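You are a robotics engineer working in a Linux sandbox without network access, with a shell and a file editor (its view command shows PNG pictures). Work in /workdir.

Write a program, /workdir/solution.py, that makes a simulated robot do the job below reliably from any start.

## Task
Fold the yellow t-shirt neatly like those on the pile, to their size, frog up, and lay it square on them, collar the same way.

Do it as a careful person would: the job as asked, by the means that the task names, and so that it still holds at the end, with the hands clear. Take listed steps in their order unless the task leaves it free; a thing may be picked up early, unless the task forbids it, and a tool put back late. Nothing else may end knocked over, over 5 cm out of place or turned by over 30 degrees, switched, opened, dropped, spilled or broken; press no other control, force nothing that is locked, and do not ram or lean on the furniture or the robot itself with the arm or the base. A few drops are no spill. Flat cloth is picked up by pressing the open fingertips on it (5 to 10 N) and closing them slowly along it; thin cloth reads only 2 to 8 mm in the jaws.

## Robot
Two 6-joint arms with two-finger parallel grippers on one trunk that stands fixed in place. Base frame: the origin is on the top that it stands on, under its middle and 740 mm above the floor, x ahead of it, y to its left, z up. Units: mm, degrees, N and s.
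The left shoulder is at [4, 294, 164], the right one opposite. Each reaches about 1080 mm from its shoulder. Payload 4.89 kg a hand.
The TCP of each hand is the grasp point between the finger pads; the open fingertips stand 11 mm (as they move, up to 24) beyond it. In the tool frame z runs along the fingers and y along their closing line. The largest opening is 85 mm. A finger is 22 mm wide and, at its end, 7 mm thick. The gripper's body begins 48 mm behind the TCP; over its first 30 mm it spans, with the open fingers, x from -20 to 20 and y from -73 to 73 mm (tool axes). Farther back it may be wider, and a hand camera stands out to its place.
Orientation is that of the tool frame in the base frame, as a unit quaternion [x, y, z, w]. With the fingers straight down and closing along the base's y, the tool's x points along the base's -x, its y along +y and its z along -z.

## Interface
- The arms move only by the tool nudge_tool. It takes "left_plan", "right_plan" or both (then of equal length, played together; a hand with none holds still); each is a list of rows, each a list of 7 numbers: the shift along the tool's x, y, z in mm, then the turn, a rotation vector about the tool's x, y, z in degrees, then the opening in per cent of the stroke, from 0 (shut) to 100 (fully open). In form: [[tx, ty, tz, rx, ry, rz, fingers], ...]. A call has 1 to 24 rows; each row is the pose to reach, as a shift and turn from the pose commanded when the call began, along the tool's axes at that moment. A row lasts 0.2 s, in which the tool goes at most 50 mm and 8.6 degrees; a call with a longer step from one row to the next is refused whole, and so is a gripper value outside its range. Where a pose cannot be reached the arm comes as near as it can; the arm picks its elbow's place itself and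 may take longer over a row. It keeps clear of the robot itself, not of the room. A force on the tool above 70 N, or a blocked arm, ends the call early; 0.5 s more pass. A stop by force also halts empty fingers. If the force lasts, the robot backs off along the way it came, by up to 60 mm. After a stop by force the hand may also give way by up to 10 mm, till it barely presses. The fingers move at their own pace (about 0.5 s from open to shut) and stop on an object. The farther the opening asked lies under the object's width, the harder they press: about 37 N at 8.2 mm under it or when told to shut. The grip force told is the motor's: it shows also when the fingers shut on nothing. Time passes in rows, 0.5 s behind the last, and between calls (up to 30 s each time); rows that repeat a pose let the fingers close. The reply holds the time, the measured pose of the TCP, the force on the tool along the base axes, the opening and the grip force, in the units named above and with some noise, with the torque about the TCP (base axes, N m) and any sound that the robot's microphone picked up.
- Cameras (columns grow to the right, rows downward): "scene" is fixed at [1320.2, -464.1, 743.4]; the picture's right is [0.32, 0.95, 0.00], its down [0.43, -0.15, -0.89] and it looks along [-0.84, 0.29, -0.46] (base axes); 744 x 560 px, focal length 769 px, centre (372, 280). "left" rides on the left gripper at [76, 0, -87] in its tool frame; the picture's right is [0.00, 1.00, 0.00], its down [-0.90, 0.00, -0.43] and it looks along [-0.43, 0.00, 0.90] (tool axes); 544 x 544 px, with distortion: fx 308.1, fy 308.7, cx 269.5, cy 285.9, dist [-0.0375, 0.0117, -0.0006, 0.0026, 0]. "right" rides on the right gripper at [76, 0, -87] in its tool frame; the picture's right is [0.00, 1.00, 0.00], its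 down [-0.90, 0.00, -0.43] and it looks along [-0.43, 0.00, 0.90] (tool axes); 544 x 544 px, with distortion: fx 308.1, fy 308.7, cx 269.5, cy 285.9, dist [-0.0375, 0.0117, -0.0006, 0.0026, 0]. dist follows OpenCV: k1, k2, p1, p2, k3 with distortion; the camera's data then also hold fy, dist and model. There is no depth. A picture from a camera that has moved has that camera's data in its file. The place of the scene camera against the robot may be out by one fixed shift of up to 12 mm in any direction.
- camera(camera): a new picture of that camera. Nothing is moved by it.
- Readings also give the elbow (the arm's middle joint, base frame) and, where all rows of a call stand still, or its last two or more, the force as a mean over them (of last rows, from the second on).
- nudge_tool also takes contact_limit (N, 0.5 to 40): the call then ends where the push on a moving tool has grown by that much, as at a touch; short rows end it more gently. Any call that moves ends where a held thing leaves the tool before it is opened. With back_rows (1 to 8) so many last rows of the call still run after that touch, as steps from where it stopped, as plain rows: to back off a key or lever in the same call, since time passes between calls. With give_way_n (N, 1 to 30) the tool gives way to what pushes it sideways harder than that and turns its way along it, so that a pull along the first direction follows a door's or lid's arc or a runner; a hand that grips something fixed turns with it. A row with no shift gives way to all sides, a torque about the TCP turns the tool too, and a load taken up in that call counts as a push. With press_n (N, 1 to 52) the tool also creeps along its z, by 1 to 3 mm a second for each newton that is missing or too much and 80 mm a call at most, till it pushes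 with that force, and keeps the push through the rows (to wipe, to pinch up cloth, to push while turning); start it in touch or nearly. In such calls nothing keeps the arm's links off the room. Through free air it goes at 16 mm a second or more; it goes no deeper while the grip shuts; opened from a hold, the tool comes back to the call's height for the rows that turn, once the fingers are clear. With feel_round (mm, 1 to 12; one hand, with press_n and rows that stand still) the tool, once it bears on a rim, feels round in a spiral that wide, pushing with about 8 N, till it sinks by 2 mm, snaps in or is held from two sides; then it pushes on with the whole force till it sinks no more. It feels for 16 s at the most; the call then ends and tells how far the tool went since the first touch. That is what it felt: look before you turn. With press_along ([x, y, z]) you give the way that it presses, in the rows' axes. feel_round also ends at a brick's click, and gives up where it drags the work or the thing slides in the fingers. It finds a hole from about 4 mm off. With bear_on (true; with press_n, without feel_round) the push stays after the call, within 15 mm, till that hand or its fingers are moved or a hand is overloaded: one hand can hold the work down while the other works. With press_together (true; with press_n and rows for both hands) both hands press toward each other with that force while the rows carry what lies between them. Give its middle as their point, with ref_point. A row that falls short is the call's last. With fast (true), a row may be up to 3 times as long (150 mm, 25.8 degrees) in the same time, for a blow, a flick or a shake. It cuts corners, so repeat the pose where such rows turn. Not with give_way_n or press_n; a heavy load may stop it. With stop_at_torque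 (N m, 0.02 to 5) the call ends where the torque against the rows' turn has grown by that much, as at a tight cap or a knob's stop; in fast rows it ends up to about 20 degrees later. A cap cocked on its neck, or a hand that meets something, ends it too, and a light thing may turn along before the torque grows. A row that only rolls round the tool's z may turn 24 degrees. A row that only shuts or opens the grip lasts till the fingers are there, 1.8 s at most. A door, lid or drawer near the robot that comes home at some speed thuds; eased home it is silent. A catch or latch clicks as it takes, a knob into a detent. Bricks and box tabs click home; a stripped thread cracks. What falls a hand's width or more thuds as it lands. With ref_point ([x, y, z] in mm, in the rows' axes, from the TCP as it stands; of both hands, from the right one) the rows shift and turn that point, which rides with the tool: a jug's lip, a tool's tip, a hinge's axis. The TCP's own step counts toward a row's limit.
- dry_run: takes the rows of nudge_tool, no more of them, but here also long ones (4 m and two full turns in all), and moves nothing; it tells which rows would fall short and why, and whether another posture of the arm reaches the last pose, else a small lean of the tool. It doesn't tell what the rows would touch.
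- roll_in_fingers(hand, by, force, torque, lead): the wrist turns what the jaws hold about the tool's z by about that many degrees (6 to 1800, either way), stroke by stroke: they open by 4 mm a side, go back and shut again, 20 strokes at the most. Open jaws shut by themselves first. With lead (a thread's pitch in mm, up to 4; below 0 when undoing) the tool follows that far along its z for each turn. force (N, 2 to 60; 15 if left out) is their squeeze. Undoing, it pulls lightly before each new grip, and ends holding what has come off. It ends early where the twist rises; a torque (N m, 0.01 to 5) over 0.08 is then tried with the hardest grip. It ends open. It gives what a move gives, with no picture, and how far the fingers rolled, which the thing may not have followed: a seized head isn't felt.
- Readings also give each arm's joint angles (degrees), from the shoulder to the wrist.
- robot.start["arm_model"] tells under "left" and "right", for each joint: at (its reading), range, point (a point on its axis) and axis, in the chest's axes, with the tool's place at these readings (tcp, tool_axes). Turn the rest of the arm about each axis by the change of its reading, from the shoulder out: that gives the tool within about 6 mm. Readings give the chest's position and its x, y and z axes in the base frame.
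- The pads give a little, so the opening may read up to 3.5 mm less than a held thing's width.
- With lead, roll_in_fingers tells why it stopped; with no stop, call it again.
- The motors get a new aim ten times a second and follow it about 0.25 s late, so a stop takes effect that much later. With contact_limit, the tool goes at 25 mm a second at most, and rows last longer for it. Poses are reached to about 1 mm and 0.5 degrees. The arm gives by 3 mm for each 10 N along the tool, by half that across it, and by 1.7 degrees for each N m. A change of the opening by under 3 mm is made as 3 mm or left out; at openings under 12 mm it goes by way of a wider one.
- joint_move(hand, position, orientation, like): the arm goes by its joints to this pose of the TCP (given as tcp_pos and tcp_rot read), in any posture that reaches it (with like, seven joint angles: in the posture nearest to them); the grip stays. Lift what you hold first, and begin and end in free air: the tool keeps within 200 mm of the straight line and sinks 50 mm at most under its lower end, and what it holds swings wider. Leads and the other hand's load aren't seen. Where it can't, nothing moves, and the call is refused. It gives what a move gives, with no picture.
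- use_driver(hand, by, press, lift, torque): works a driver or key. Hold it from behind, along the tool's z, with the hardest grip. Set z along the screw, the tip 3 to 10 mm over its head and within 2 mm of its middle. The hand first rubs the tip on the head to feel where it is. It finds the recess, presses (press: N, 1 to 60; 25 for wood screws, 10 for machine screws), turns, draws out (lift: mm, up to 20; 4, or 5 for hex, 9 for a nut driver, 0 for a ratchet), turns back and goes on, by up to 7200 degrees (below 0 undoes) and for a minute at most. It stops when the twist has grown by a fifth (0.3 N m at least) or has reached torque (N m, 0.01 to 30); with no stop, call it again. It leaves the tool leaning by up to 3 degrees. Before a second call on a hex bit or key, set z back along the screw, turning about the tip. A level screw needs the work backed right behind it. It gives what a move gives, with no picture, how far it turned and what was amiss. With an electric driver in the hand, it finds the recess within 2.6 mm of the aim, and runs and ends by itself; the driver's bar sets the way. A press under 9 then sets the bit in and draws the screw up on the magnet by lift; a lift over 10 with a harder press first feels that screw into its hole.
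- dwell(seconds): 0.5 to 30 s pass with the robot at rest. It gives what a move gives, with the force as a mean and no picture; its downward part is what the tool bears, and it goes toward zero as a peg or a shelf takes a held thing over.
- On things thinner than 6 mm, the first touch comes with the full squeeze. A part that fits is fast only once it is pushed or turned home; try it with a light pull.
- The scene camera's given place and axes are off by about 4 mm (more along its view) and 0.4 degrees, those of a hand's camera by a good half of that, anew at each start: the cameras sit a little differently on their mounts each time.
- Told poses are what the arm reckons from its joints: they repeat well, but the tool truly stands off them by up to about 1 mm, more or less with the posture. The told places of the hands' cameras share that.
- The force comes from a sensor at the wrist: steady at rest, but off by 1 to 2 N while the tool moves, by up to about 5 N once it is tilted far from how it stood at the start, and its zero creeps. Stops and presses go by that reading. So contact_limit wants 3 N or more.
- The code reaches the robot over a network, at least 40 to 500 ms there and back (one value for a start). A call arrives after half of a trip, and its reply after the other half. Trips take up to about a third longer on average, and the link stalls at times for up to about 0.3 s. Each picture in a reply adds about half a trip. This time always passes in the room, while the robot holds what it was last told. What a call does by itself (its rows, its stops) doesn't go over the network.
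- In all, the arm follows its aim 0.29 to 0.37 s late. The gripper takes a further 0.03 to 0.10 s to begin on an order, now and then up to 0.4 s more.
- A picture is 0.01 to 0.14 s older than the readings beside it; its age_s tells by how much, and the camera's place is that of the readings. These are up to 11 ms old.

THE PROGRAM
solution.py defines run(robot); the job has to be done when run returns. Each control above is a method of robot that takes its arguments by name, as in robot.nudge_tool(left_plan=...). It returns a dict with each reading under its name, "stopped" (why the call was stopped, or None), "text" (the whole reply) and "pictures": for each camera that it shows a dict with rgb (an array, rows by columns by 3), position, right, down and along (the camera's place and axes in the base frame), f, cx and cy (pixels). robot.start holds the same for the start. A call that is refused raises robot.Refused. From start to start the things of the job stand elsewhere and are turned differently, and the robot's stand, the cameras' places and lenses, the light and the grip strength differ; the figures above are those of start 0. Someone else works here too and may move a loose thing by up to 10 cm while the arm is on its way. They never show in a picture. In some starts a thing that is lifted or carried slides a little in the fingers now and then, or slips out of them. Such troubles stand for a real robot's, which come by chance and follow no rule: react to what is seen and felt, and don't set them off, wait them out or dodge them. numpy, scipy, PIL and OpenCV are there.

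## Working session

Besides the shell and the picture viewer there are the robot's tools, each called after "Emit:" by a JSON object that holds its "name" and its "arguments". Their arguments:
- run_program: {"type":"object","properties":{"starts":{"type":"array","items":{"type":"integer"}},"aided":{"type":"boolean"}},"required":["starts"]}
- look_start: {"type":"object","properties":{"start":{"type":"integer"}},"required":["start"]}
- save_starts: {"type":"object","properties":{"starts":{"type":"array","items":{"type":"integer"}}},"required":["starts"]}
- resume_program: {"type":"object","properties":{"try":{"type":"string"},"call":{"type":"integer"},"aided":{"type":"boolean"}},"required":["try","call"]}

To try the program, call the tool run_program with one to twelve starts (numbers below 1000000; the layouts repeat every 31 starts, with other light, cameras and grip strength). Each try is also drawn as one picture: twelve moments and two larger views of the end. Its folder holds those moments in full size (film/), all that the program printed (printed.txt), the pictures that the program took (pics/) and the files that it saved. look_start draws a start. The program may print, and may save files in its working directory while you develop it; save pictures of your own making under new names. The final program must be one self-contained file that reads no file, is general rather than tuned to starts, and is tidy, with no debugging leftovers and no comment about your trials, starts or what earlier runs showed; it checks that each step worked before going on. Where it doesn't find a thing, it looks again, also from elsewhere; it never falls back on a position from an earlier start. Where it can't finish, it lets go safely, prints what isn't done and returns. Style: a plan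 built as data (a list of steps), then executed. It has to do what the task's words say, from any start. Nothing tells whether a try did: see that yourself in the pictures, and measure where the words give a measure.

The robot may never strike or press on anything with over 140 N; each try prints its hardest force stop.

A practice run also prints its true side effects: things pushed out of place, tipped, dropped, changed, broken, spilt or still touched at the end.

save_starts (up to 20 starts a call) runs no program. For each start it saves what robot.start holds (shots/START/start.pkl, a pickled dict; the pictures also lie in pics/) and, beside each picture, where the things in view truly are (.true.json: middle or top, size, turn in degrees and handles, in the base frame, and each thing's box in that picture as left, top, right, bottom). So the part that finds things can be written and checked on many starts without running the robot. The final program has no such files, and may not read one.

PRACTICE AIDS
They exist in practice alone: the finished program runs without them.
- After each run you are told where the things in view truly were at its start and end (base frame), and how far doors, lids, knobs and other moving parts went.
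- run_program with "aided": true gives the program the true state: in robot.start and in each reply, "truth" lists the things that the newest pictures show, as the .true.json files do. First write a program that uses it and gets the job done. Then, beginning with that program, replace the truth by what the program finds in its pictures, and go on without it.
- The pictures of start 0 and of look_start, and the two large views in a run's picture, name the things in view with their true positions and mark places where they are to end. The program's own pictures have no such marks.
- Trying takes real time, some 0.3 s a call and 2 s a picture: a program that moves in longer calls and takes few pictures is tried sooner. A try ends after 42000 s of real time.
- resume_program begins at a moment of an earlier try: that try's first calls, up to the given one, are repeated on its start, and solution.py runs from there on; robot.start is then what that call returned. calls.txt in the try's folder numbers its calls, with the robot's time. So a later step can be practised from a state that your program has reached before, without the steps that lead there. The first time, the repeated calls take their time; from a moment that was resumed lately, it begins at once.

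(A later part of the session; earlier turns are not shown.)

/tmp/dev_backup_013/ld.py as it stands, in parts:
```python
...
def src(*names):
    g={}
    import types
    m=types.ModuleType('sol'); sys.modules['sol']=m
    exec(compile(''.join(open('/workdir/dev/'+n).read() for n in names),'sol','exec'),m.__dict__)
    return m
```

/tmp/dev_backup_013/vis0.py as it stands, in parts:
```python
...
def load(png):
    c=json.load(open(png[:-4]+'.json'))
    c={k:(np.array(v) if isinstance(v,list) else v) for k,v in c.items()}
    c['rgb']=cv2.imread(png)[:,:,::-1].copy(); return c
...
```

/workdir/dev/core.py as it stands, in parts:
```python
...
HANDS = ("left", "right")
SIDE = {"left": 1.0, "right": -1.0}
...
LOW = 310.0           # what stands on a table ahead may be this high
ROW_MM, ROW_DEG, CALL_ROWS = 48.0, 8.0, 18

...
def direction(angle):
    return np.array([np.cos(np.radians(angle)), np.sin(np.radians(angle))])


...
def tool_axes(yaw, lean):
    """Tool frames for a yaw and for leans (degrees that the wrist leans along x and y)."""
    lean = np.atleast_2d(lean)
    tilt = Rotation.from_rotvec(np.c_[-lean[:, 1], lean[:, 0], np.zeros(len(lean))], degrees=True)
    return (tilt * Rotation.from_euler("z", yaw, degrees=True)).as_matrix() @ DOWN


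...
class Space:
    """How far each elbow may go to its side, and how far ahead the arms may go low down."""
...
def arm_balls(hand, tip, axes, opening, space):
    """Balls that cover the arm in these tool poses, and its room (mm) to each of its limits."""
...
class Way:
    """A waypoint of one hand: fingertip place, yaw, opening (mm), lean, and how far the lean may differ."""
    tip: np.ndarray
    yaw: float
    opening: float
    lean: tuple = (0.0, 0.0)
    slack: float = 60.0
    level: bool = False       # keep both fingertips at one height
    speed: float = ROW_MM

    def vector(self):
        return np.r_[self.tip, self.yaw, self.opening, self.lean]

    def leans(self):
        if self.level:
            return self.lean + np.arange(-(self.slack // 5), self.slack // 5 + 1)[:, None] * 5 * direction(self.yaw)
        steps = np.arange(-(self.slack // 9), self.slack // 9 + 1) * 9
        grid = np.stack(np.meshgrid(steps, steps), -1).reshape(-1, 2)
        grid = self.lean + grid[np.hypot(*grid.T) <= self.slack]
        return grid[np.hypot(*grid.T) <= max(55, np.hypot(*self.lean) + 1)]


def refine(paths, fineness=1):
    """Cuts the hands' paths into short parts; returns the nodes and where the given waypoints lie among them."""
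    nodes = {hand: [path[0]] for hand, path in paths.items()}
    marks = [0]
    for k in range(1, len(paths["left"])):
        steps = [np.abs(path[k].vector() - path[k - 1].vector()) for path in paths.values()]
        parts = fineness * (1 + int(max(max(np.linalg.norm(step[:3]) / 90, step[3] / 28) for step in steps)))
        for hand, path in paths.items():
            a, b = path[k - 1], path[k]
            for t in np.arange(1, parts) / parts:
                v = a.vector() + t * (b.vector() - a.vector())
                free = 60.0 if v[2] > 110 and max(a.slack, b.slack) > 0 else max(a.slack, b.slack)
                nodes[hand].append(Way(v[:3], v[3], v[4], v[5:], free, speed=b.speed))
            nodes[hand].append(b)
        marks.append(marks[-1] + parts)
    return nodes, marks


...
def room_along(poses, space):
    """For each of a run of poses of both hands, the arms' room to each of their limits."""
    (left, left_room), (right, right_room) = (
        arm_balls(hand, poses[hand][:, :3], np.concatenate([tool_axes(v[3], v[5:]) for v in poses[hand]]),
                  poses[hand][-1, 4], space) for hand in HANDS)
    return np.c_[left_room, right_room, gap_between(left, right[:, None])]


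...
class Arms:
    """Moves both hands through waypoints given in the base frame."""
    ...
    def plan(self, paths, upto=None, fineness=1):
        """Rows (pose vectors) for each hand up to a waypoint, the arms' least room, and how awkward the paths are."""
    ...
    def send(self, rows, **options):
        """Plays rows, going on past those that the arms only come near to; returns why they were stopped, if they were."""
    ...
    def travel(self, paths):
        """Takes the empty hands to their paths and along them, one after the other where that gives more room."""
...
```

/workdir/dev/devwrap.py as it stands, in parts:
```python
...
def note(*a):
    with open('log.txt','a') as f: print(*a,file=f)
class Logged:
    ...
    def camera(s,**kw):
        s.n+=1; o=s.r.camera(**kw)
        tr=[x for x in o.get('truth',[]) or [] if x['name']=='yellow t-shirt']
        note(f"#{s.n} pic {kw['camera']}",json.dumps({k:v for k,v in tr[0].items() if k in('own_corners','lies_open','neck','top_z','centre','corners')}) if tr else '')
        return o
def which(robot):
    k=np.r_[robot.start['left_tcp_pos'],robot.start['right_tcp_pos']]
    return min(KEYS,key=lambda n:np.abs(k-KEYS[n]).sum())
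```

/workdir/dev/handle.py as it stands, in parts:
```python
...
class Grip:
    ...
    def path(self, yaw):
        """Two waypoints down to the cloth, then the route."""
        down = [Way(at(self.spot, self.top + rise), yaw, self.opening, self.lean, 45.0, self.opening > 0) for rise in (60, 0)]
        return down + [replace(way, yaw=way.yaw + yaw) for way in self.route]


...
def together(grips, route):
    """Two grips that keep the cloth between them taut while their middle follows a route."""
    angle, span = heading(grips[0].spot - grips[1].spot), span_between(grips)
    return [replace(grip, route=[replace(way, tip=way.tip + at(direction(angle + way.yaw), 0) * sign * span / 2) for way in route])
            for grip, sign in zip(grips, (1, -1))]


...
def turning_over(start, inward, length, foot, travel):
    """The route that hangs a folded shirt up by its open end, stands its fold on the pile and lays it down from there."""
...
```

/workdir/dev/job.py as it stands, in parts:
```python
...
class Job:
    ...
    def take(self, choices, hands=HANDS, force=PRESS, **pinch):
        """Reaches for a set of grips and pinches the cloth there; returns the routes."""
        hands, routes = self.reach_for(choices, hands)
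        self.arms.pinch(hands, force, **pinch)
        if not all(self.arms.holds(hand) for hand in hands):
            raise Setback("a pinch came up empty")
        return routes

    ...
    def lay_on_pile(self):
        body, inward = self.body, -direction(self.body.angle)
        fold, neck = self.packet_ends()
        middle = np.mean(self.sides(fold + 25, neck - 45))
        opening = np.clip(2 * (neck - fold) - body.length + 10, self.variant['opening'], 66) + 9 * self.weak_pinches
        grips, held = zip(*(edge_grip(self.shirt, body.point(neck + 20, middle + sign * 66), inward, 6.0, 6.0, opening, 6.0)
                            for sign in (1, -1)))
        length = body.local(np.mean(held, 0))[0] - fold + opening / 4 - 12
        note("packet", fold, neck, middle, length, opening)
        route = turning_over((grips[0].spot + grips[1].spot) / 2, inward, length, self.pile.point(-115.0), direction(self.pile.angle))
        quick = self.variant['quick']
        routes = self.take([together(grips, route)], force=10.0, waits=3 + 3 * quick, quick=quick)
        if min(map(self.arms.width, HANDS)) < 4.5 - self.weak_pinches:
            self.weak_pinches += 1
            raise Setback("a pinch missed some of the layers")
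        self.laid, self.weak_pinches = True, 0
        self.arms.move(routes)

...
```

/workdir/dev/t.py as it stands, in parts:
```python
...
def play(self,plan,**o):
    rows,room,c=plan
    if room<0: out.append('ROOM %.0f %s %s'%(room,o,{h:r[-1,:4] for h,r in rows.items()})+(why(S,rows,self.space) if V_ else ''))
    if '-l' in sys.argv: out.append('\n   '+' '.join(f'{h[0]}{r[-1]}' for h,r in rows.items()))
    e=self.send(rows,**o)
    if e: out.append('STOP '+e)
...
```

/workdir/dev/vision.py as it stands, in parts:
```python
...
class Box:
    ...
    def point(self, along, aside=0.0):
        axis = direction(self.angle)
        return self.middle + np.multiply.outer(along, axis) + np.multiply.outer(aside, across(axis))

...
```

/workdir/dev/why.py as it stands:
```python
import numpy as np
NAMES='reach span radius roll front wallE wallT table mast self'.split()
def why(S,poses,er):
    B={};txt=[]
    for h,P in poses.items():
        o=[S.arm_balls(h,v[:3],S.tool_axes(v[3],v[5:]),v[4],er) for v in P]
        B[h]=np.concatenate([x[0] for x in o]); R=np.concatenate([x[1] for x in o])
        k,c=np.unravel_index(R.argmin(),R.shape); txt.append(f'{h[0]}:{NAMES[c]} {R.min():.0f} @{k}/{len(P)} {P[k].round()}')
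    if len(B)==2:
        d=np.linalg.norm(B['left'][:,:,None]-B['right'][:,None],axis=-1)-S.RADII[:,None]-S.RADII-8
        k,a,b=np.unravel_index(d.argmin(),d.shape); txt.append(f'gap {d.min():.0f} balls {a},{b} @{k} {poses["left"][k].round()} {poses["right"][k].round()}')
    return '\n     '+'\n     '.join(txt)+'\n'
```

```bash
cd /workdir/dev; cat > /tmp/q.py <<'E'
import sys; sys.path.insert(0,'/workdir/dev')
from fake import *
from why import NAMES
np.set_printoptions(precision=0,suppress=True,linewidth=250)
S=src("core.py","vision.py","handle.py","job.py")
sp=S.Space(dict(left=620,right=550),788)
for tip in ([39,-257,245],[49,-257,212],[105,-257,180],[49,-245,212]):
  for yaw in (-89,91):
    g=np.stack(np.meshgrid(np.arange(-20,80,5),np.arange(-60,61,5)),-1).reshape(-1,2)
    b,r=S.arm_balls('right',np.array(tip,float),S.tool_axes(yaw,g),0,sp)
    m=r.min(1)
    for lim in (45,55,65,75):
        k=np.where(np.hypot(*g.T)<=lim,m,-999).argmax()
        print(tip,yaw,lim,g[k],'%.0f'%m[k],NAMES[r[k].argmin()],'elbow',b[k,6],'wrist',b[k,9],b[k,10])
E
python3 /tmp/q.py
```

```text
[39, -257, 245] -89 45 [30  0] -7 wallE elbow [-258. -485.  439.] wrist [ 115. -400.  524.] [  87. -276.  524.]
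[39, -257, 245] -89 55 [50 10] -5 wallE elbow [-146. -483.  530.] wrist [ 223. -357.  490.] [ 182. -237.  490.]
[39, -257, 245] -89 65 [25 60] 27 wallE elbow [  33. -451.  587.] wrist [ 219. -136.  448.] [110. -71. 448.]
[39, -257, 245] -89 75 [45 60] 49 self elbow [  50. -421.  589.] wrist [ 274. -153.  410.] [177. -71. 410.]
[39, -257, 245] 91 45 [30  0] -7 wallE elbow [-258. -485.  439.] wrist [ 115. -400.  524.] [  87. -276.  524.]
[39, -257, 245] 91 55 [50 10] -5 wallE elbow [-146. -483.  530.] wrist [ 223. -357.  490.] [ 182. -237.  490.]
[39, -257, 245] 91 65 [25 60] 27 wallE elbow [  33. -451.  587.] wrist [ 219. -136.  448.] [110. -71. 448.]
[39, -257, 245] 91 75 [45 60] 49 self elbow [  50. -421.  589.] wrist [ 274. -153.  410.] [177. -71. 410.]
[49, -257, 212] -89 45 [40 10] -24 wallE elbow [-169. -502.  513.] wrist [ 195. -360.  478.] [ 149. -242.  478.]
[49, -257, 212] -89 55 [ 0 55] -6 wallE elbow [  31. -484.  583.] wrist [ 150. -137.  445.] [ 30. -95. 445.]
[49, -257, 212] -89 65 [25 60] 42 wallE elbow [  42. -436.  588.] wrist [ 227. -138.  415.] [119. -71. 415.]
[49, -257, 212] -89 75 [30 60] 49 wallE elbow [  45. -429.  589.] wrist [ 241. -142.  408.] [136. -70. 408.]
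[49, -257, 212] 91 45 [40 10] -24 wallE elbow [-169. -502.  513.] wrist [ 195. -360.  478.] [ 149. -242.  478.]
[49, -257, 212] 91 55 [ 0 55] -6 wallE elbow [  31. -484.  583.] wrist [ 150. -137.  445.] [ 30. -95. 445.]
[49, -257, 212] 91 65 [25 60] 42 wallE elbow [  42. -436.  588.] wrist [ 227. -138.  415.] [119. -71. 415.]
[49, -257, 212] 91 75 [30 60] 49 wallE elbow [  45. -429.  589.] wrist [ 241. -142.  408.] [136. -70. 408.]
[105, -257, 180] -89 45 [40 15] 4 wallE elbow [ -99. -474.  554.] wrist [ 251. -339.  443.] [ 205. -220.  443.]
[105, -257, 180] -89 55 [45 30] 25 wallE elbow [ -13. -453.  581.] wrist [ 296. -277.  417.] [ 233. -167.  417.]
[105, -257, 180] -89 65 [30 55] 59 wallE elbow [  51. -419.  589.] wrist [ 280. -170.  390.] [186. -84. 390.]
[105, -257, 180] -89 75 [35 60] 66 self elbow [  77. -391.  588.] wrist [ 299. -155.  367.] [206. -68. 367.]
[105, -257, 180] 91 45 [40 15] 4 wallE elbow [ -99. -474.  554.] wrist [ 251. -339.  443.] [ 205. -220.  443.]
[105, -257, 180] 91 55 [45 30] 25 wallE elbow [ -13. -453.  581.] wrist [ 296. -277.  417.] [ 233. -167.  417.]
[105, -257, 180] 91 65 [25 60] 70 wallE elbow [  61. -408.  589.] wrist [ 269. -148.  382.] [170. -69. 382.]
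[105, -257, 180] 91 75 [25 60] 70 wallE elbow [  61. -408.  589.] wrist [ 269. -148.  382.] [170. -69. 382.]
[49, -245, 212] -89 45 [40  5] -18 self elbow [-182. -495.  505.] wrist [ 188. -369.  479.] [ 147. -249.  479.]
[49, -245, 212] -89 55 [20 50] 0 wallE elbow [  17. -478.  583.] wrist [ 207. -162.  449.] [ 98. -97. 449.]
[49, -245, 212] -89 65 [25 60] 45 roll elbow [  48. -426.  589.] wrist [ 229. -124.  415.] [120. -59. 415.]
[49, -245, 212] -89 75 [35 60] 57 self elbow [  58. -411.  589.] wrist [ 257. -132.  399.] [154. -58. 399.]
[49, -245, 212] 91 45 [40  5] -18 self elbow [-182. -495.  505.] wrist [ 188. -369.  479.] [ 147. -249.  479.]
[49, -245, 212] 91 55 [ 0 55] 7 wallE elbow [  36. -471.  585.] wrist [ 151. -123.  445.] [ 30. -83. 445.]
[49, -245, 212] 91 65 [25 60] 52 wallE elbow [  48. -426.  589.] wrist [ 229. -124.  415.] [120. -59. 415.]
[49, -245, 212] 91 75 [30 60] 59 wallE elbow [  52. -419.  589.] wrist [ 243. -128.  408.] [137. -59. 408.]
```

```bash
cd /workdir; ls shots/1/pics; head -12 runs/013_start32/log.txt | cut -c1-200; python3 -c "
import json,glob
for g in glob.glob('shots/1/pics/*scene*.true.json'):
    d=json.load(open(g)); print([(k) for k in d]); 
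    for t in d['things']: print({k:v for k,v in t.items() if k not in('box',)})
" | cut -c1-600
```

```text
000_left.json
000_left.png
000_left.true.json
000_right.json
000_right.png
000_right.true.json
000_scene.json
000_scene.png
000_scene.true.json
wall 1798450737.9937866
variant 1
STEP find the pile
#1 t=3.5 (+3.5) real=9 rows=13  
      left tip [450.8 240.5 437.5] yaw 0 lean [11.9 -0.3] F [0.7, 0.6, 0.1] w 85.1 gf 0.1
      right tip [ 450.5 -240.1  437.1] yaw -0 lean [12. -0.] F [-0.4, 1.2, -0.6] w 85.1 gf 0.1
#2 pic left {"centre": [229.0, 80.0, 26.0], "corners": [[293.0, 175.0, 8.0], [132.0, 145.0, 5.0], [147.0, 22.0, 31.0], [300.0, -36.0, 8.0]], "top_z": 73.0, "own_corners": [[245.0, 68.0, 1.0], [228.0, 
#3 pic right {"centre": [229.0, 80.0, 26.0], "corners": [[293.0, 175.0, 8.0], [132.0, 145.0, 5.0], [147.0, 22.0, 31.0], [300.0, -36.0, 8.0]], "top_z": 73.0, "own_corners": [[245.0, 68.0, 1.0], [228.0,
#4 t=5.4 (+1.9) real=4 rows=3  
      left tip [351.5 259.5 438. ] yaw -0 lean [11.9 -0. ] F [0.7, 0.2, 0.4] w 85.1 gf 0.0
      right tip [ 352.3 -260.1  438.2] yaw -0 lean [12. -0.] F [0.2, 1.0, -0.2] w 85.1 gf 0.1
#5 pic left {"centre": [229.0, 80.0, 26.0], "corners": [[293.0, 175.0, 8.0], [132.0, 145.0, 5.0], [147.0, 22.0, 31.0], [300.0, -36.0, 8.0]], "top_z": 73.0, "own_corners": [[245.0, 68.0, 1.0], [228.0, 
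['time_s', 'things']
{'name': 'yellow t-shirt', 'centre': [229.0, 79.0, 26.0], 'corners': [[293.0, 175.0, 8.0], [132.0, 145.0, 5.0], [147.0, 22.0, 31.0], [299.0, -36.0, 8.0]], 'top_z': 73.0, 'own_corners': [[245.0, 68.0, 1.0], [228.0, 133.0, 1.0], [217.0, 174.0, 5.0], [272.0, -10.0, 1.0]], 'lies_open': 0.24, 'neck': [261.0, 190.0, 1.0]}
{'name': 'lid', 'centre': [590.0, 645.0, 66.0], 'size': [170.0, 150.0, 17.0], 'yaw': -90.0, 'tilt': 0, 'foot_top_z': [58.0, 75.0]}
{'name': 'sprinkle dish', 'centre': [280.0, 620.0, 23.0], 'size': [90.0, 88.0, 46.0], 'yaw': -90.0, 'tilt': 0, 'foot_top_z': [0.0, 46.0]}
{'name': 'take-home box', 'centre': [590.0, 645.0, 34.0], 'size': [162.0, 142.0, 68.0], 'yaw': -90.0, 'tilt': 0, 'foot_top_z': [0.0, 68.0]}
{'name': 'side plate', 'centre': [370.0, 760.0, 10.0], 'size': [200.0, 197.0, 20.0], 'yaw': -90.0, 'tilt': 0, 'foot_top_z': [0.0, 20.0]}
```

View /workdir/shots/1/pics/000_scene.png

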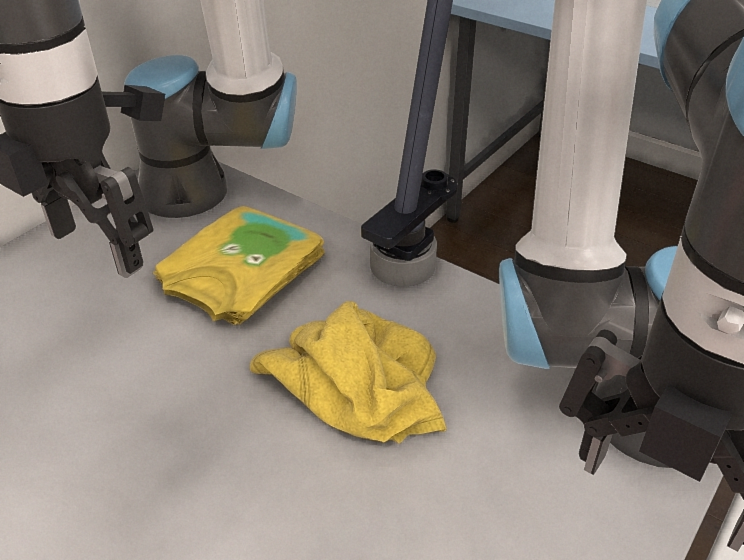

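```bash
cd /workdir/dev; cat > e6.py <<'E'
def run(robot):
    r=Logged(robot); a=Arms(r); n=which(robot)
    hand='right' if n in (1,2) else 'left'; s=SIDE[hand]; other=HANDS[hand=='left']
    a.space=Space(dict(left=900,right=900),788)
    a.travel({hand:[Way(np.array([200.,257*s,280]),0.,0.,(30,0),0)],other:[Way(np.array([400.,-300*s,300]),0.,0.)]})
    lean=(40,-10*s) if n in (1,0) else (15,0)
    for z in range(290,130,-10):
        w=Way(np.array([49.,257*s,z]),0.,0.,lean,0,speed=30)
        rows,room,_=a.plan({hand:[w]})
        st=a.send(rows)
        b,rm=arm_balls(hand,w.tip,tool_axes(0,lean),0,a.space)
        note(z,'elbow',a.reading[hand+'_elbow'],'model',b[0,6],b[0,9],'room',rm[0].round(),a.reading[hand+'_tcp_pos'],st, a.reading['text'][:200])
        if st: break
    r.camera(camera='scene')
E
cd ..; ./mk.sh core.py vision.py devwrap.py keys.py e6.py
```

```text
(no output)
```

Emit:
{"name": "run_program", "arguments": {"starts": [1,0,2], "aided": true}}

```text
start 1: the program ran to its end; ended at 6 s after 3 calls; force stops 0; side effects: none; picture: runs/017_start1/film.png
truly, at the start (base frame, mm): yellow t-shirt middle [229.0, 79.0, 26.0], its own corners (two of the hem, then the upper outer ends) [[245.0, 68.0, 1.0], [228.0, 133.0, 1.0], [217.0, 174.0, 5.0], [272.0, -10.0, 1.0]], the middle of its top edge [261.0, 190.0, 1.0], 24% lying open; lid middle [590.0, 645.0, 66.0], turned -90.0 degrees; sprinkle dish middle [280.0, 620.0, 23.0], turned -90.0 degrees; take-home box middle [590.0, 645.0, 34.0], turned -90.0 degrees; side plate middle [370.0, 760.0, 10.0], turned -90.0 degrees
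truly, at the end (base frame, mm): yellow t-shirt middle [229.0, 79.0, 26.0], its own corners (two of the hem, then the upper outer ends) [[245.0, 68.0, 1.0], [228.0, 133.0, 1.0], [217.0, 174.0, 5.0], [272.0, -10.0, 1.0]], the middle of its top edge [261.0, 190.0, 1.0], 24% lying open; folded yellow t-shirt middle [160.0, -185.0, 31.0], turned -87.0 degrees; folded yellow t-shirt middle [161.0, -193.0, 10.0], turned -90.0 degrees

start 0: the program ran to its end; ended at 5 s after 3 calls; force stops 0; side effects: none; picture: runs/017_start0/film.png
truly, at the start (base frame, mm): yellow t-shirt middle [414.0, -74.0, 26.0], its own corners (two of the hem, then the upper outer ends) [[395.0, -73.0, 1.0], [445.0, -117.0, 1.0], [477.0, -145.0, 5.0], [329.0, -24.0, 1.0]], the middle of its top edge [450.0, -183.0, 1.0], 24% lying open; empty portion cup middle [534.0, -584.0, 15.0], turned 90.0 degrees; empty portion cup middle [590.0, -610.0, 15.0], turned 90.0 degrees; empty portion cup middle [450.0, -616.0, 15.0], turned 90.0 degrees; empty baking case middle [580.0, -720.0, 15.0], turned 90.0 degrees; empty baking case middle [488.0, -706.0, 15.0], turned 90.0 degrees; sprinkle dish middle [320.0, -620.0, 23.0], turned 90.0 degrees
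truly, at the end (base frame, mm): yellow t-shirt middle [414.0, -74.0, 26.0], its own corners (two of the hem, then the upper outer ends) [[395.0, -73.0, 1.0], [445.0, -117.0, 1.0], [477.0, -145.0, 5.0], [329.0, -24.0, 1.0]], the middle of its top edge [450.0, -183.0, 1.0], 24% lying open; folded yellow t-shirt middle [299.0, 287.0, 31.0], turned 125.0 degrees; folded yellow t-shirt middle [297.0, 298.0, 10.0], turned 122.0 degrees; empty portion cup middle [534.0, -584.0, 15.0], turned 90.0 degrees; empty portion cup middle [450.0, -616.0, 15.0], turned 90.0 degrees

start 2: the program ran to its end; ended at 6 s after 3 calls; force stops 0; side effects: none; picture: runs/017_start2/film.png
truly, at the start (base frame, mm): yellow t-shirt middle [210.0, 71.0, 26.0], its own corners (two of the hem, then the upper outer ends) [[228.0, 67.0, 1.0], [186.0, 119.0, 1.0], [159.0, 152.0, 5.0], [285.0, 8.0, 1.0]], the middle of its top edge [193.0, 185.0, 1.0], 24% lying open; lid middle [590.0, 645.0, 66.0], turned -90.0 degrees; take-home box middle [590.0, 645.0, 34.0], turned -90.0 degrees
truly, at the end (base frame, mm): yellow t-shirt middle [210.0, 71.0, 26.0], its own corners (two of the hem, then the upper outer ends) [[228.0, 67.0, 1.0], [186.0, 119.0, 1.0], [159.0, 152.0, 5.0], [285.0, 8.0, 1.0]], the middle of its top edge [193.0, 185.0, 1.0], 24% lying open; folded yellow t-shirt middle [317.0, -333.0, 31.0], turned -109.0 degrees; folded yellow t-shirt middle [312.0, -338.0, 10.0], turned -111.0 degrees
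```

```bash
cd /workdir; for s in 1 0 2; do cut -c1-420 runs/017_start$s/log.txt; cat runs/017_start$s/printed.txt; done
```

```text
#1 t=2.7 (+2.7) real=10 rows=9  
      left tip [400.3 299.9 300.3] yaw 0 lean [-0.1 -0.3] F [-0.2, 0.4, 0.0] w 0.0 gf 35.9
      right tip [ 200.  -257.2  285.5] yaw 0 lean [29.8 -0.3] F [-1.8, -1.1, 0.1] w 0.0 gf 31.2
#2 t=5.1 (+2.4) real=10 rows=6  stopped in row 6 (right hand): the arm was blocked (forearm on something outside); the commanded pose is now the measured one
      right tip [  54.4 -257.7  297.3] yaw 0 lean [39.2  9.8] F [-1.2, -1.3, 0.5] w 0.0 gf 31.7
290 elbow [-168.7, -498.9, 513.0] model [-168.5 -501.2  513.1] [ 194.7 -360.2  555.7] room [387. 250.  82. 446. 507. 327. 239. 325. 168.  46.] [69.5, -253.9, 315.6] stopped in row 6 (right hand): the arm was blocked (forearm on something outside); the commanded pose is now the measured one t: 5.1
left_tcp_pos: [400.1, 300.0, 324.2]
left_tcp_rot: [0.0, 1.0, 0.002, 0.001]
left_force: [-0.3, 0.4, 0.0]
left_ft_torque: [-0.06, -0.04, -0.01]
left_gripper_width: 0.0
left_finger_force: 35.6
lef
#3 pic scene {"centre": [229.0, 79.0, 26.0], "corners": [[293.0, 175.0, 8.0], [132.0, 145.0, 5.0], [147.0, 22.0, 31.0], [299.0, -36.0, 8.0]], "top_z": 73.0, "own_corners": [[245.0, 68.0, 1.0], [228.0, 133.0, 1.0], [217.0, 174.0, 5.0], [272.0, -10.0, 1.0]], "lies_open": 0.24, "neck": [261.0, 190.0, 1.0]}
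#1 t=2.9 (+2.9) real=11 rows=11  
      left tip [200.  256.5 285.3] yaw 0 lean [29.7  0. ] F [1.3, -0.1, 0.0] w 0.0 gf 29.0
      right tip [ 400.  -300.3  300. ] yaw -0 lean [-0.   0.2] F [-0.3, -0.1, -0.1] w 0.0 gf 29.9
#2 t=5.1 (+2.2) real=9 rows=6  stopped in row 6 (left hand): the arm was blocked (forearm on something outside); the commanded pose is now the measured one
      left tip [ 53.8 257.9 297.9] yaw -0 lean [ 39.3 -10. ] F [0.7, 1.3, -0.6] w 0.0 gf 29.5
290 elbow [-169.0, 499.0, 514.1] model [-168.5  501.2  513.1] [194.7 360.2 555.7] room [387. 250.  82. 446. 507. 327. 239. 325. 168.  46.] [68.9, 254.1, 316.1] stopped in row 6 (left hand): the arm was blocked (forearm on something outside); the commanded pose is now the measured one t: 5.1
left_tcp_pos: [68.9, 254.1, 316.1]
left_tcp_rot: [0.001, 0.938, 0.085, -0.336]
left_force: [0.7, 1.3, -0.6]
left_ft_torque: [-0.16, 0.14, 0.11]
left_gripper_width: 0.0
left_finger_force: 29.5
l
#3 pic scene {"centre": [414.0, -74.0, 26.0], "corners": [[291.0, -18.0, 8.0], [416.0, -189.0, 8.0], [531.0, -73.0, 5.0], [450.0, 20.0, 31.0]], "top_z": 73.0, "own_corners": [[395.0, -73.0, 1.0], [445.0, -117.0, 1.0], [477.0, -145.0, 5.0], [329.0, -24.0, 1.0]], "lies_open": 0.24, "neck": [450.0, -183.0, 1.0]}
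#1 t=2.9 (+2.9) real=10 rows=10  
      left tip [400.1 300.  300.2] yaw -0 lean [-0.2 -0. ] F [-0.1, -0.2, 0.2] w 0.0 gf 23.5
      right tip [ 199.6 -256.9  285.1] yaw 0 lean [29.7 -0.1] F [-1.2, -1.7, -0.3] w 0.0 gf 19.9
#2 t=5.1 (+2.2) real=8 rows=6  stopped in row 6 (right hand): the arm was blocked (forearm on something outside); the commanded pose is now the measured one
      right tip [  69.9 -257.7  291.5] yaw -1 lean [17.1  0.1] F [-0.6, -1.5, -0.3] w 0.0 gf 20.3
290 elbow [-262.9, -501.1, 429.1] model [-267.7 -529.8  411.5] [  69.3 -409.2  571.4] room [397. 240.  -5. 447. 615. 298. 204. 347. 167.  45.] [77.0, -257.6, 314.4] stopped in row 6 (right hand): the arm was blocked (forearm on something outside); the commanded pose is now the measured one t: 5.1
left_tcp_pos: [400.1, 300.1, 323.8]
left_tcp_rot: [0.0, 1.0, -0.001, 0.001]
left_force: [0.2, -0.4, 0.0]
left_ft_torque: [0.04, 0.03, 0.0]
left_gripper_width: 0.0
left_finger_force: 23.0
left_j
#3 pic scene {"centre": [210.0, 71.0, 26.0], "corners": [[321.0, -5.0, 8.0], [228.0, 184.0, 8.0], [94.0, 90.0, 5.0], [159.0, -16.0, 31.0]], "top_z": 73.0, "own_corners": [[228.0, 67.0, 1.0], [186.0, 119.0, 1.0], [159.0, 152.0, 5.0], [285.0, 8.0, 1.0]], "lies_open": 0.24, "neck": [193.0, 185.0, 1.0]}
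```

```bash
cd /workdir/dev; python3 - <<'E'
s=open('core.py').read()
s=s.replace("    slack: float = 60.0\n","    slack: float = MOST_LEAN\n")
s=s.replace("ROW_MM, ROW_DEG, CALL_ROWS","MOST_LEAN = 64.0\nROW_MM, ROW_DEG, CALL_ROWS",1)
s=s.replace("<= max(55, np.hypot(*self.lean) + 1)]","<= MOST_LEAN]")
s=s.replace("free = 60.0 if v[2]","free = MOST_LEAN if v[2]")
open('core.py','w').write(s)
s=open('job.py').read()
old=s[s.index("        route = turning_over("):s.index("        if min(map(self.arms.width")]
new='''        quick = self.variant['quick']
        routes = self.take((together(grips, turning_over((grips[0].spot + grips[1].spot) / 2, inward, length, self.pile.point(foot),
                                                         direction(self.pile.angle))) for foot in (-115.0, -108.0)),
                           force=10.0, waits=3 + 3 * quick, quick=quick)
'''
s=s.replace(old,new)
open('job.py','w').write(s)
E
(python3 t.py -v 1 16 20 21 > /tmp/a.txt 2>&1 &) ; python3 t.py -v 19 22 7 26 2>&1; sleep 5; cat /tmp/a.txt
```

```text
7 [212. 213. 155.] 545 t=177 | one r10 | ends r10 | top r9 ->-5 | hem r10 ->-5 | SIDES [320. -90.] -5 r9 |  r3 | half r4 | pile r4 | smooth r8 r8 | off r10 | 
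19 [380. 233. 160.] 643 t=161 | one r10 | ends r13 | top r13 ->0 | hem r13 ->0 | SIDES [410. -90.] 0 r14 |  r9 | half r10 | pile r13 | smooth r13 r13 | off r10 | 
22 [ 323 -313  -31] 700 t=173 | one r10 | ends r11 | hem r11 ->-90 | hem r10 ->-180 | SIDES [420.  70.] -180 r9 |  r15 | half r12 | pile r9 | smooth r-1 
     l:reach 58 @3/4 [ 419. -296.  124. -121.    0.    9.    0.]
     r:span -1 @1/4 [ 324. -388.   54.   59.    0.   -9.   -9.]
     gap 20 balls 18,18 @2 [ 419. -296.   54. -121.    0.    9.    0.] [ 353. -406.   54.   59.    0.   -9.    0.]
 r51 r13 | off r10 | 
26 [330. 169. 203.] 545 t=150 | one r10 | ends r19 | hem r9 ->-10 | SIDES [ 320. -130.] -10 r10 |  r-23 
     l:table 15 @7/17 [ 412. -125.   12.  -10.    0.   10.   48.]
     r:self -23 @0/17 [ 117. -224.   65.  170.   32.    4.   -6.]
     gap -0 balls 10,19 @1 [ 371. -357.    5.  -10.   32.    4.   -6.] [ 117. -224.    5.  170.   32.   24.   -9.]
 r7 ROOM -2 {} {'left': array([419., -85.,  85., -10.]), 'right': array([ 400., -420.,  260.,    0.])}
     l:table 15 @9/26 [ 412. -125.   12.  -10.    0.   10.   48.]
     r:wallE 29 @0/26 [ 400. -420.  260.    0.   85.    6.   -6.]
     gap -2 balls 11,20 @0 [ 373. -345.   34.  -10.    0.   -7.    1.] [ 400. -420.  260.    0.   85.    6.   -6.]
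 | half r5 ROOM -6 {} {'left': array([149., -27.,   8.,  80.]), 'right': array([ 126., -168.,    8.,   80.])}
     l:mast 7 @15/16 [149. -27.   8.  80.  32.  -1.  25.]
     r:wallE 3 @12/16 [ 147. -167.   95.   75.   35.    1.    7.]
     gap -6 balls 17,13 @13 [149. -27.  68.  80.  32.  -1.  21.] [ 126. -168.   68.   80.   32.   -3.   11.]
 | pile r12 | smooth r9 r9 | off r10 | 
1 [ 163 -189    1] 700 t=180 | one r9 | ends r9 | top r10 ->-90 | hem r13 ->175 | SIDES [410.  50.] 175 r9 |  r9 | half r8 | pile r-3 
     l:mast 44 @12/20 [  37. -125.  245.  -89.    0.    0.    0.]
     r:wallE -3 @12/20 [  39. -257.  245.   91.    0.   54.   27.]
     gap 11 balls 15,18 @13 [  47. -125.  212.  -89.    0.    9.    0.] [  49. -257.  212.   91.    0.   54.   27.]
 r1 ROOM -0 {} {'left': array([ 252., -122.,  122.,  -89.]), 'right': array([ 254., -253.,  122.,   91.])}
     l:mast 49 @29/52 [  44. -125.  245.  -89.    0.    0.    0.]
     r:wallE -0 @28/52 [  58. -248.  246.   91.    0.   52.   21.]
     gap 11 balls 15,18 @32 [  54. -125.  212.  -89.    0.    9.    0.] [  56. -257.  212.   91.    0.   54.   27.]
 | smooth r7 r9 r16 | off r7 | 
16 [ 216. -214.  -23.] 700 t=172 | one r10 | ends r10 | hem r8 ->-90 | hem r10 ->-175 | SIDES [435.  40.] -175 r9 |  r9 | half r11 | pile r1 ROOM -3 {} {'left': array([ 318., -186.,  122., -113.]), 'right': array([ 268., -308.,  122.,   67.])}
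     l:table 54 @47/53 [ 291. -174.   47. -113.   30.   44.  -14.]
     r:self 1 @32/53 [  98. -236.  205.   67.    0.   46.   -0.]
     gap 10 balls 18,18 @38 [ 227. -147.  146. -113.    0.   29.   -6.] [ 176. -269.  146.   67.    0.   45.  -11.]
 | smooth r10 r10 | off r10 | 
20 [268. 255. 196.] 545 t=157 | one r10 | ends r9 | hem r10 ->-5 | SIDES [320. -50.] -5 r9 |  r4 | half r11 | pile r6 ROOM -12 {} {'left': array([170., 296., 122., -74.]), 'right': array([206., 169., 122., 106.])}
     l:wallE 7 @57/58 [170. 296. 122. -74.  30. -27. -54.]
     r:mast 13 @50/58 [206. 169.  51. 106.  30. -29. -34.]
     gap -12 balls 12,18 @40 [234. 314. 111. -74.   0.  -5. -49.] [269. 187. 111. 106.   0. -20. -58.]
 | smooth r7 r7 | off r10 | 
21 [ 286 -324  -31] 700 t=176 | one r10 | ends r11 | top r9 ->-90 | hem r9 ->-180 | SIDES [415.  39.] -180 r9 |  r9 | half r10 | pile r-1 
     l:reach 15 @18/20 [ 409. -321.   54. -121.   30.   23.   -3.]
     r:self 9 @12/20 [ 145. -316.  246.   59.    0.   36.   -9.]
     gap 1 balls 18,18 @14 [ 272. -238.  181. -121.    0.   20.   -3.] [ 205. -352.  181.   59.    0.   20.   -3.]
 ROOM -7 {} {'left': array([ 391., -310.,  122., -121.]), 'right': array([ 324., -424.,  122.,   59.])}
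     l:reach 10 @51/57 [ 398. -314.   52. -121.   30.   29.   -3.]
     r:self -1 @31/57 [ 151. -320.  224.   59.    0.   18.    0.]
     gap 3 balls 18,18 @34 [ 234. -216.  205. -121.    0.   14.    6.] [ 167. -329.  205.   59.    0.    7.   13.]
 | smooth r-1 
     l:reach 65 @3/4 [ 382. -307.  124. -121.    0.    9.    0.]
     r:span -1 @2/4 [ 316. -417.   54.   59.    0.   -9.   -9.]
     gap 12 balls 18,18 @0 [ 353. -290.  114. -121.    0.    0.    0.] [ 287. -399.  114.   59.    0.    0.   -9.]
 r51 r10 | off r10 ROOM -1 {} {'left': array([410., 260.,  80., -90.]), 'right': array([ 400., -420.,  260.,    0.])}
     l:reach 20 @13/37 [ 367. -229.  485. -106.    0.   -9.    9.]
     r:wallE 8 @3/37 [ 400. -420.  260.    0.   85.  -15.    6.]
     gap -1 balls 19,10 @3 [ 290. -281.  131. -133.    0.    0.    0.] [ 400. -420.  260.    0.   85.  -15.    6.]
 | 
```

```bash
cd /workdir/dev; cat > /tmp/q.py <<'E'
import sys; sys.path.insert(0,'/workdir/dev')
sys.argv=['t','20']
txt=open('/workdir/dev/t.py').read()
txt=txt.replace("    e=self.send(rows,**o)","""    if room<-8:
        R=S.room_along(rows,self.space)
        for k in range(len(R)): print(k,rows['left'][k],rows['right'][k],R[k].min().round(),R[k].argmin())
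    e=self.send(rows,**o)""")
exec(txt)
E
python3 /tmp/q.py | tail -34
```

```text
25 [370. 334. 246. -75.   0.   0.   0.] [402. 207. 246. 105.   0.   0.  -9.] 17.0 20
26 [370. 353. 245. -74.   0.   0.   0.] [406. 226. 245. 106.   0.   0.  -9.] 17.0 20
27 [367. 352. 234. -74.   0.   0.   0.] [403. 225. 234. 106.   0.   0.  -9.] 17.0 20
28 [364. 351. 223. -74.   0.   0.   0.] [399. 224. 223. 106.   0.   0.  -9.] 17.0 20
29 [361. 350. 212. -74.   0.   0.   0.] [396. 223. 212. 106.   0.   0.  -9.] 17.0 20
30 [345. 346. 203. -74.   0.  -6.  -2.] [381. 219. 203. 106.   0.  -6. -11.] 17.0 20
31 [334. 342. 197. -74.   0.  -7.  -7.] [369. 216. 197. 106.   0. -11. -16.] 16.0 20
32 [324. 340. 192. -74.   0.  -6. -13.] [360. 213. 192. 106.   0. -14. -22.] 17.0 20
33 [314. 337. 186. -74.   0.  -5. -19.] [350. 210. 186. 106.   0. -18. -28.] 19.0 20
34 [304. 334. 181. -74.   0.  -4. -24.] [340. 207. 181. 106.   0. -22. -33.] 13.0 5
35 [290. 330. 168. -74.   0.   2. -26.] [326. 203. 168. 106.   0. -27. -35.] 16.0 5
36 [277. 326. 156. -74.   0.   7. -30.] [312. 199. 156. 106.   0. -29. -39.] 15.0 5
37 [263. 322. 143. -74.   0.   8. -37.] [298. 195. 143. 106.   0. -28. -46.] 14.0 5
38 [251. 319. 132. -74.   0.   4. -43.] [287. 192. 132. 106.   0. -27. -52.] 9.0 20
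39 [240. 315. 122. -74.   0.   0. -49.] [275. 188. 122. 106.   0. -27. -58.] -3.0 20
40 [234. 314. 111. -74.   0.  -5. -49.] [269. 187. 111. 106.   0. -20. -58.] -12.0 20
41 [228. 312. 100. -74.   0. -11. -50.] [263. 185. 100. 106.   0. -14. -59.] -8.0 20
42 [221. 310.  87. -74.   0. -17. -50.] [256. 183.  87. 106.   0. -10. -56.] -0.0 20
43 [214. 308.  75. -74.   0. -24. -51.] [249. 181.  75. 106.   0.  -8. -52.] 13.0 20
44 [207. 306.  62. -74.   0. -27. -47.] [242. 179.  62. 106.   0.  -9. -47.] 17.0 20
45 [199. 304.  48. -74.   0. -29. -43.] [235. 177.  48. 106.   0. -11. -43.] 18.0 20
46 [199. 304.  48. -74.   4. -33. -43.] [235. 177.  48. 106.   4. -15. -39.] 15.0 20
47 [199. 304.  48. -74.   9. -36. -43.] [235. 177.  48. 106.   9. -18. -35.] 12.0 20
48 [199. 304.  47. -74.  30. -38. -43.] [235. 177.  47. 106.  30. -20. -34.] 11.0 20
49 [188. 301.  49. -74.  30. -44. -43.] [223. 174.  49. 106.  30. -26. -34.] 13.0 20
50 [170. 296.  51. -74.  30. -47. -43.] [206. 169.  51. 106.  30. -29. -34.] 13.0 18
51 [160. 293.  53. -74.  30. -47. -43.] [195. 166.  53. 106.  30. -25. -30.] 17.0 20
52 [151. 290.  54. -74.  30. -47. -43.] [187. 163.  54. 106.  30. -20. -25.] 19.0 20
53 [155. 291.  67. -74.  30. -41. -45.] [190. 164.  67. 106.  30. -14. -27.] 18.0 20
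54 [159. 292.  81. -74.  30. -37. -47.] [194. 165.  81. 106.  30.  -8. -29.] 14.0 20
55 [163. 293.  95. -74.  30. -37. -50.] [198. 166.  95. 106.  30.  -2. -32.] 16.0 20
56 [167. 294. 109. -74.  30. -33. -52.] [202. 168. 109. 106.  30.   3. -34.] 12.0 5
57 [170. 296. 122. -74.  30. -27. -54.] [206. 169. 122. 106.  30.   9. -36.] 7.0 5
20 [268. 255. 196.] 545 t=157 | one r10 | ends r9 | hem r10 ->-5 | SIDES [320. -50.] -5 r9 |  r4 | half r11 | pile r6 ROOM -12 {} {'left': array([170., 296., 122., -74.]), 'right': array([206., 169., 122., 106.])} | smooth r7 r7 | off r10 | 
```

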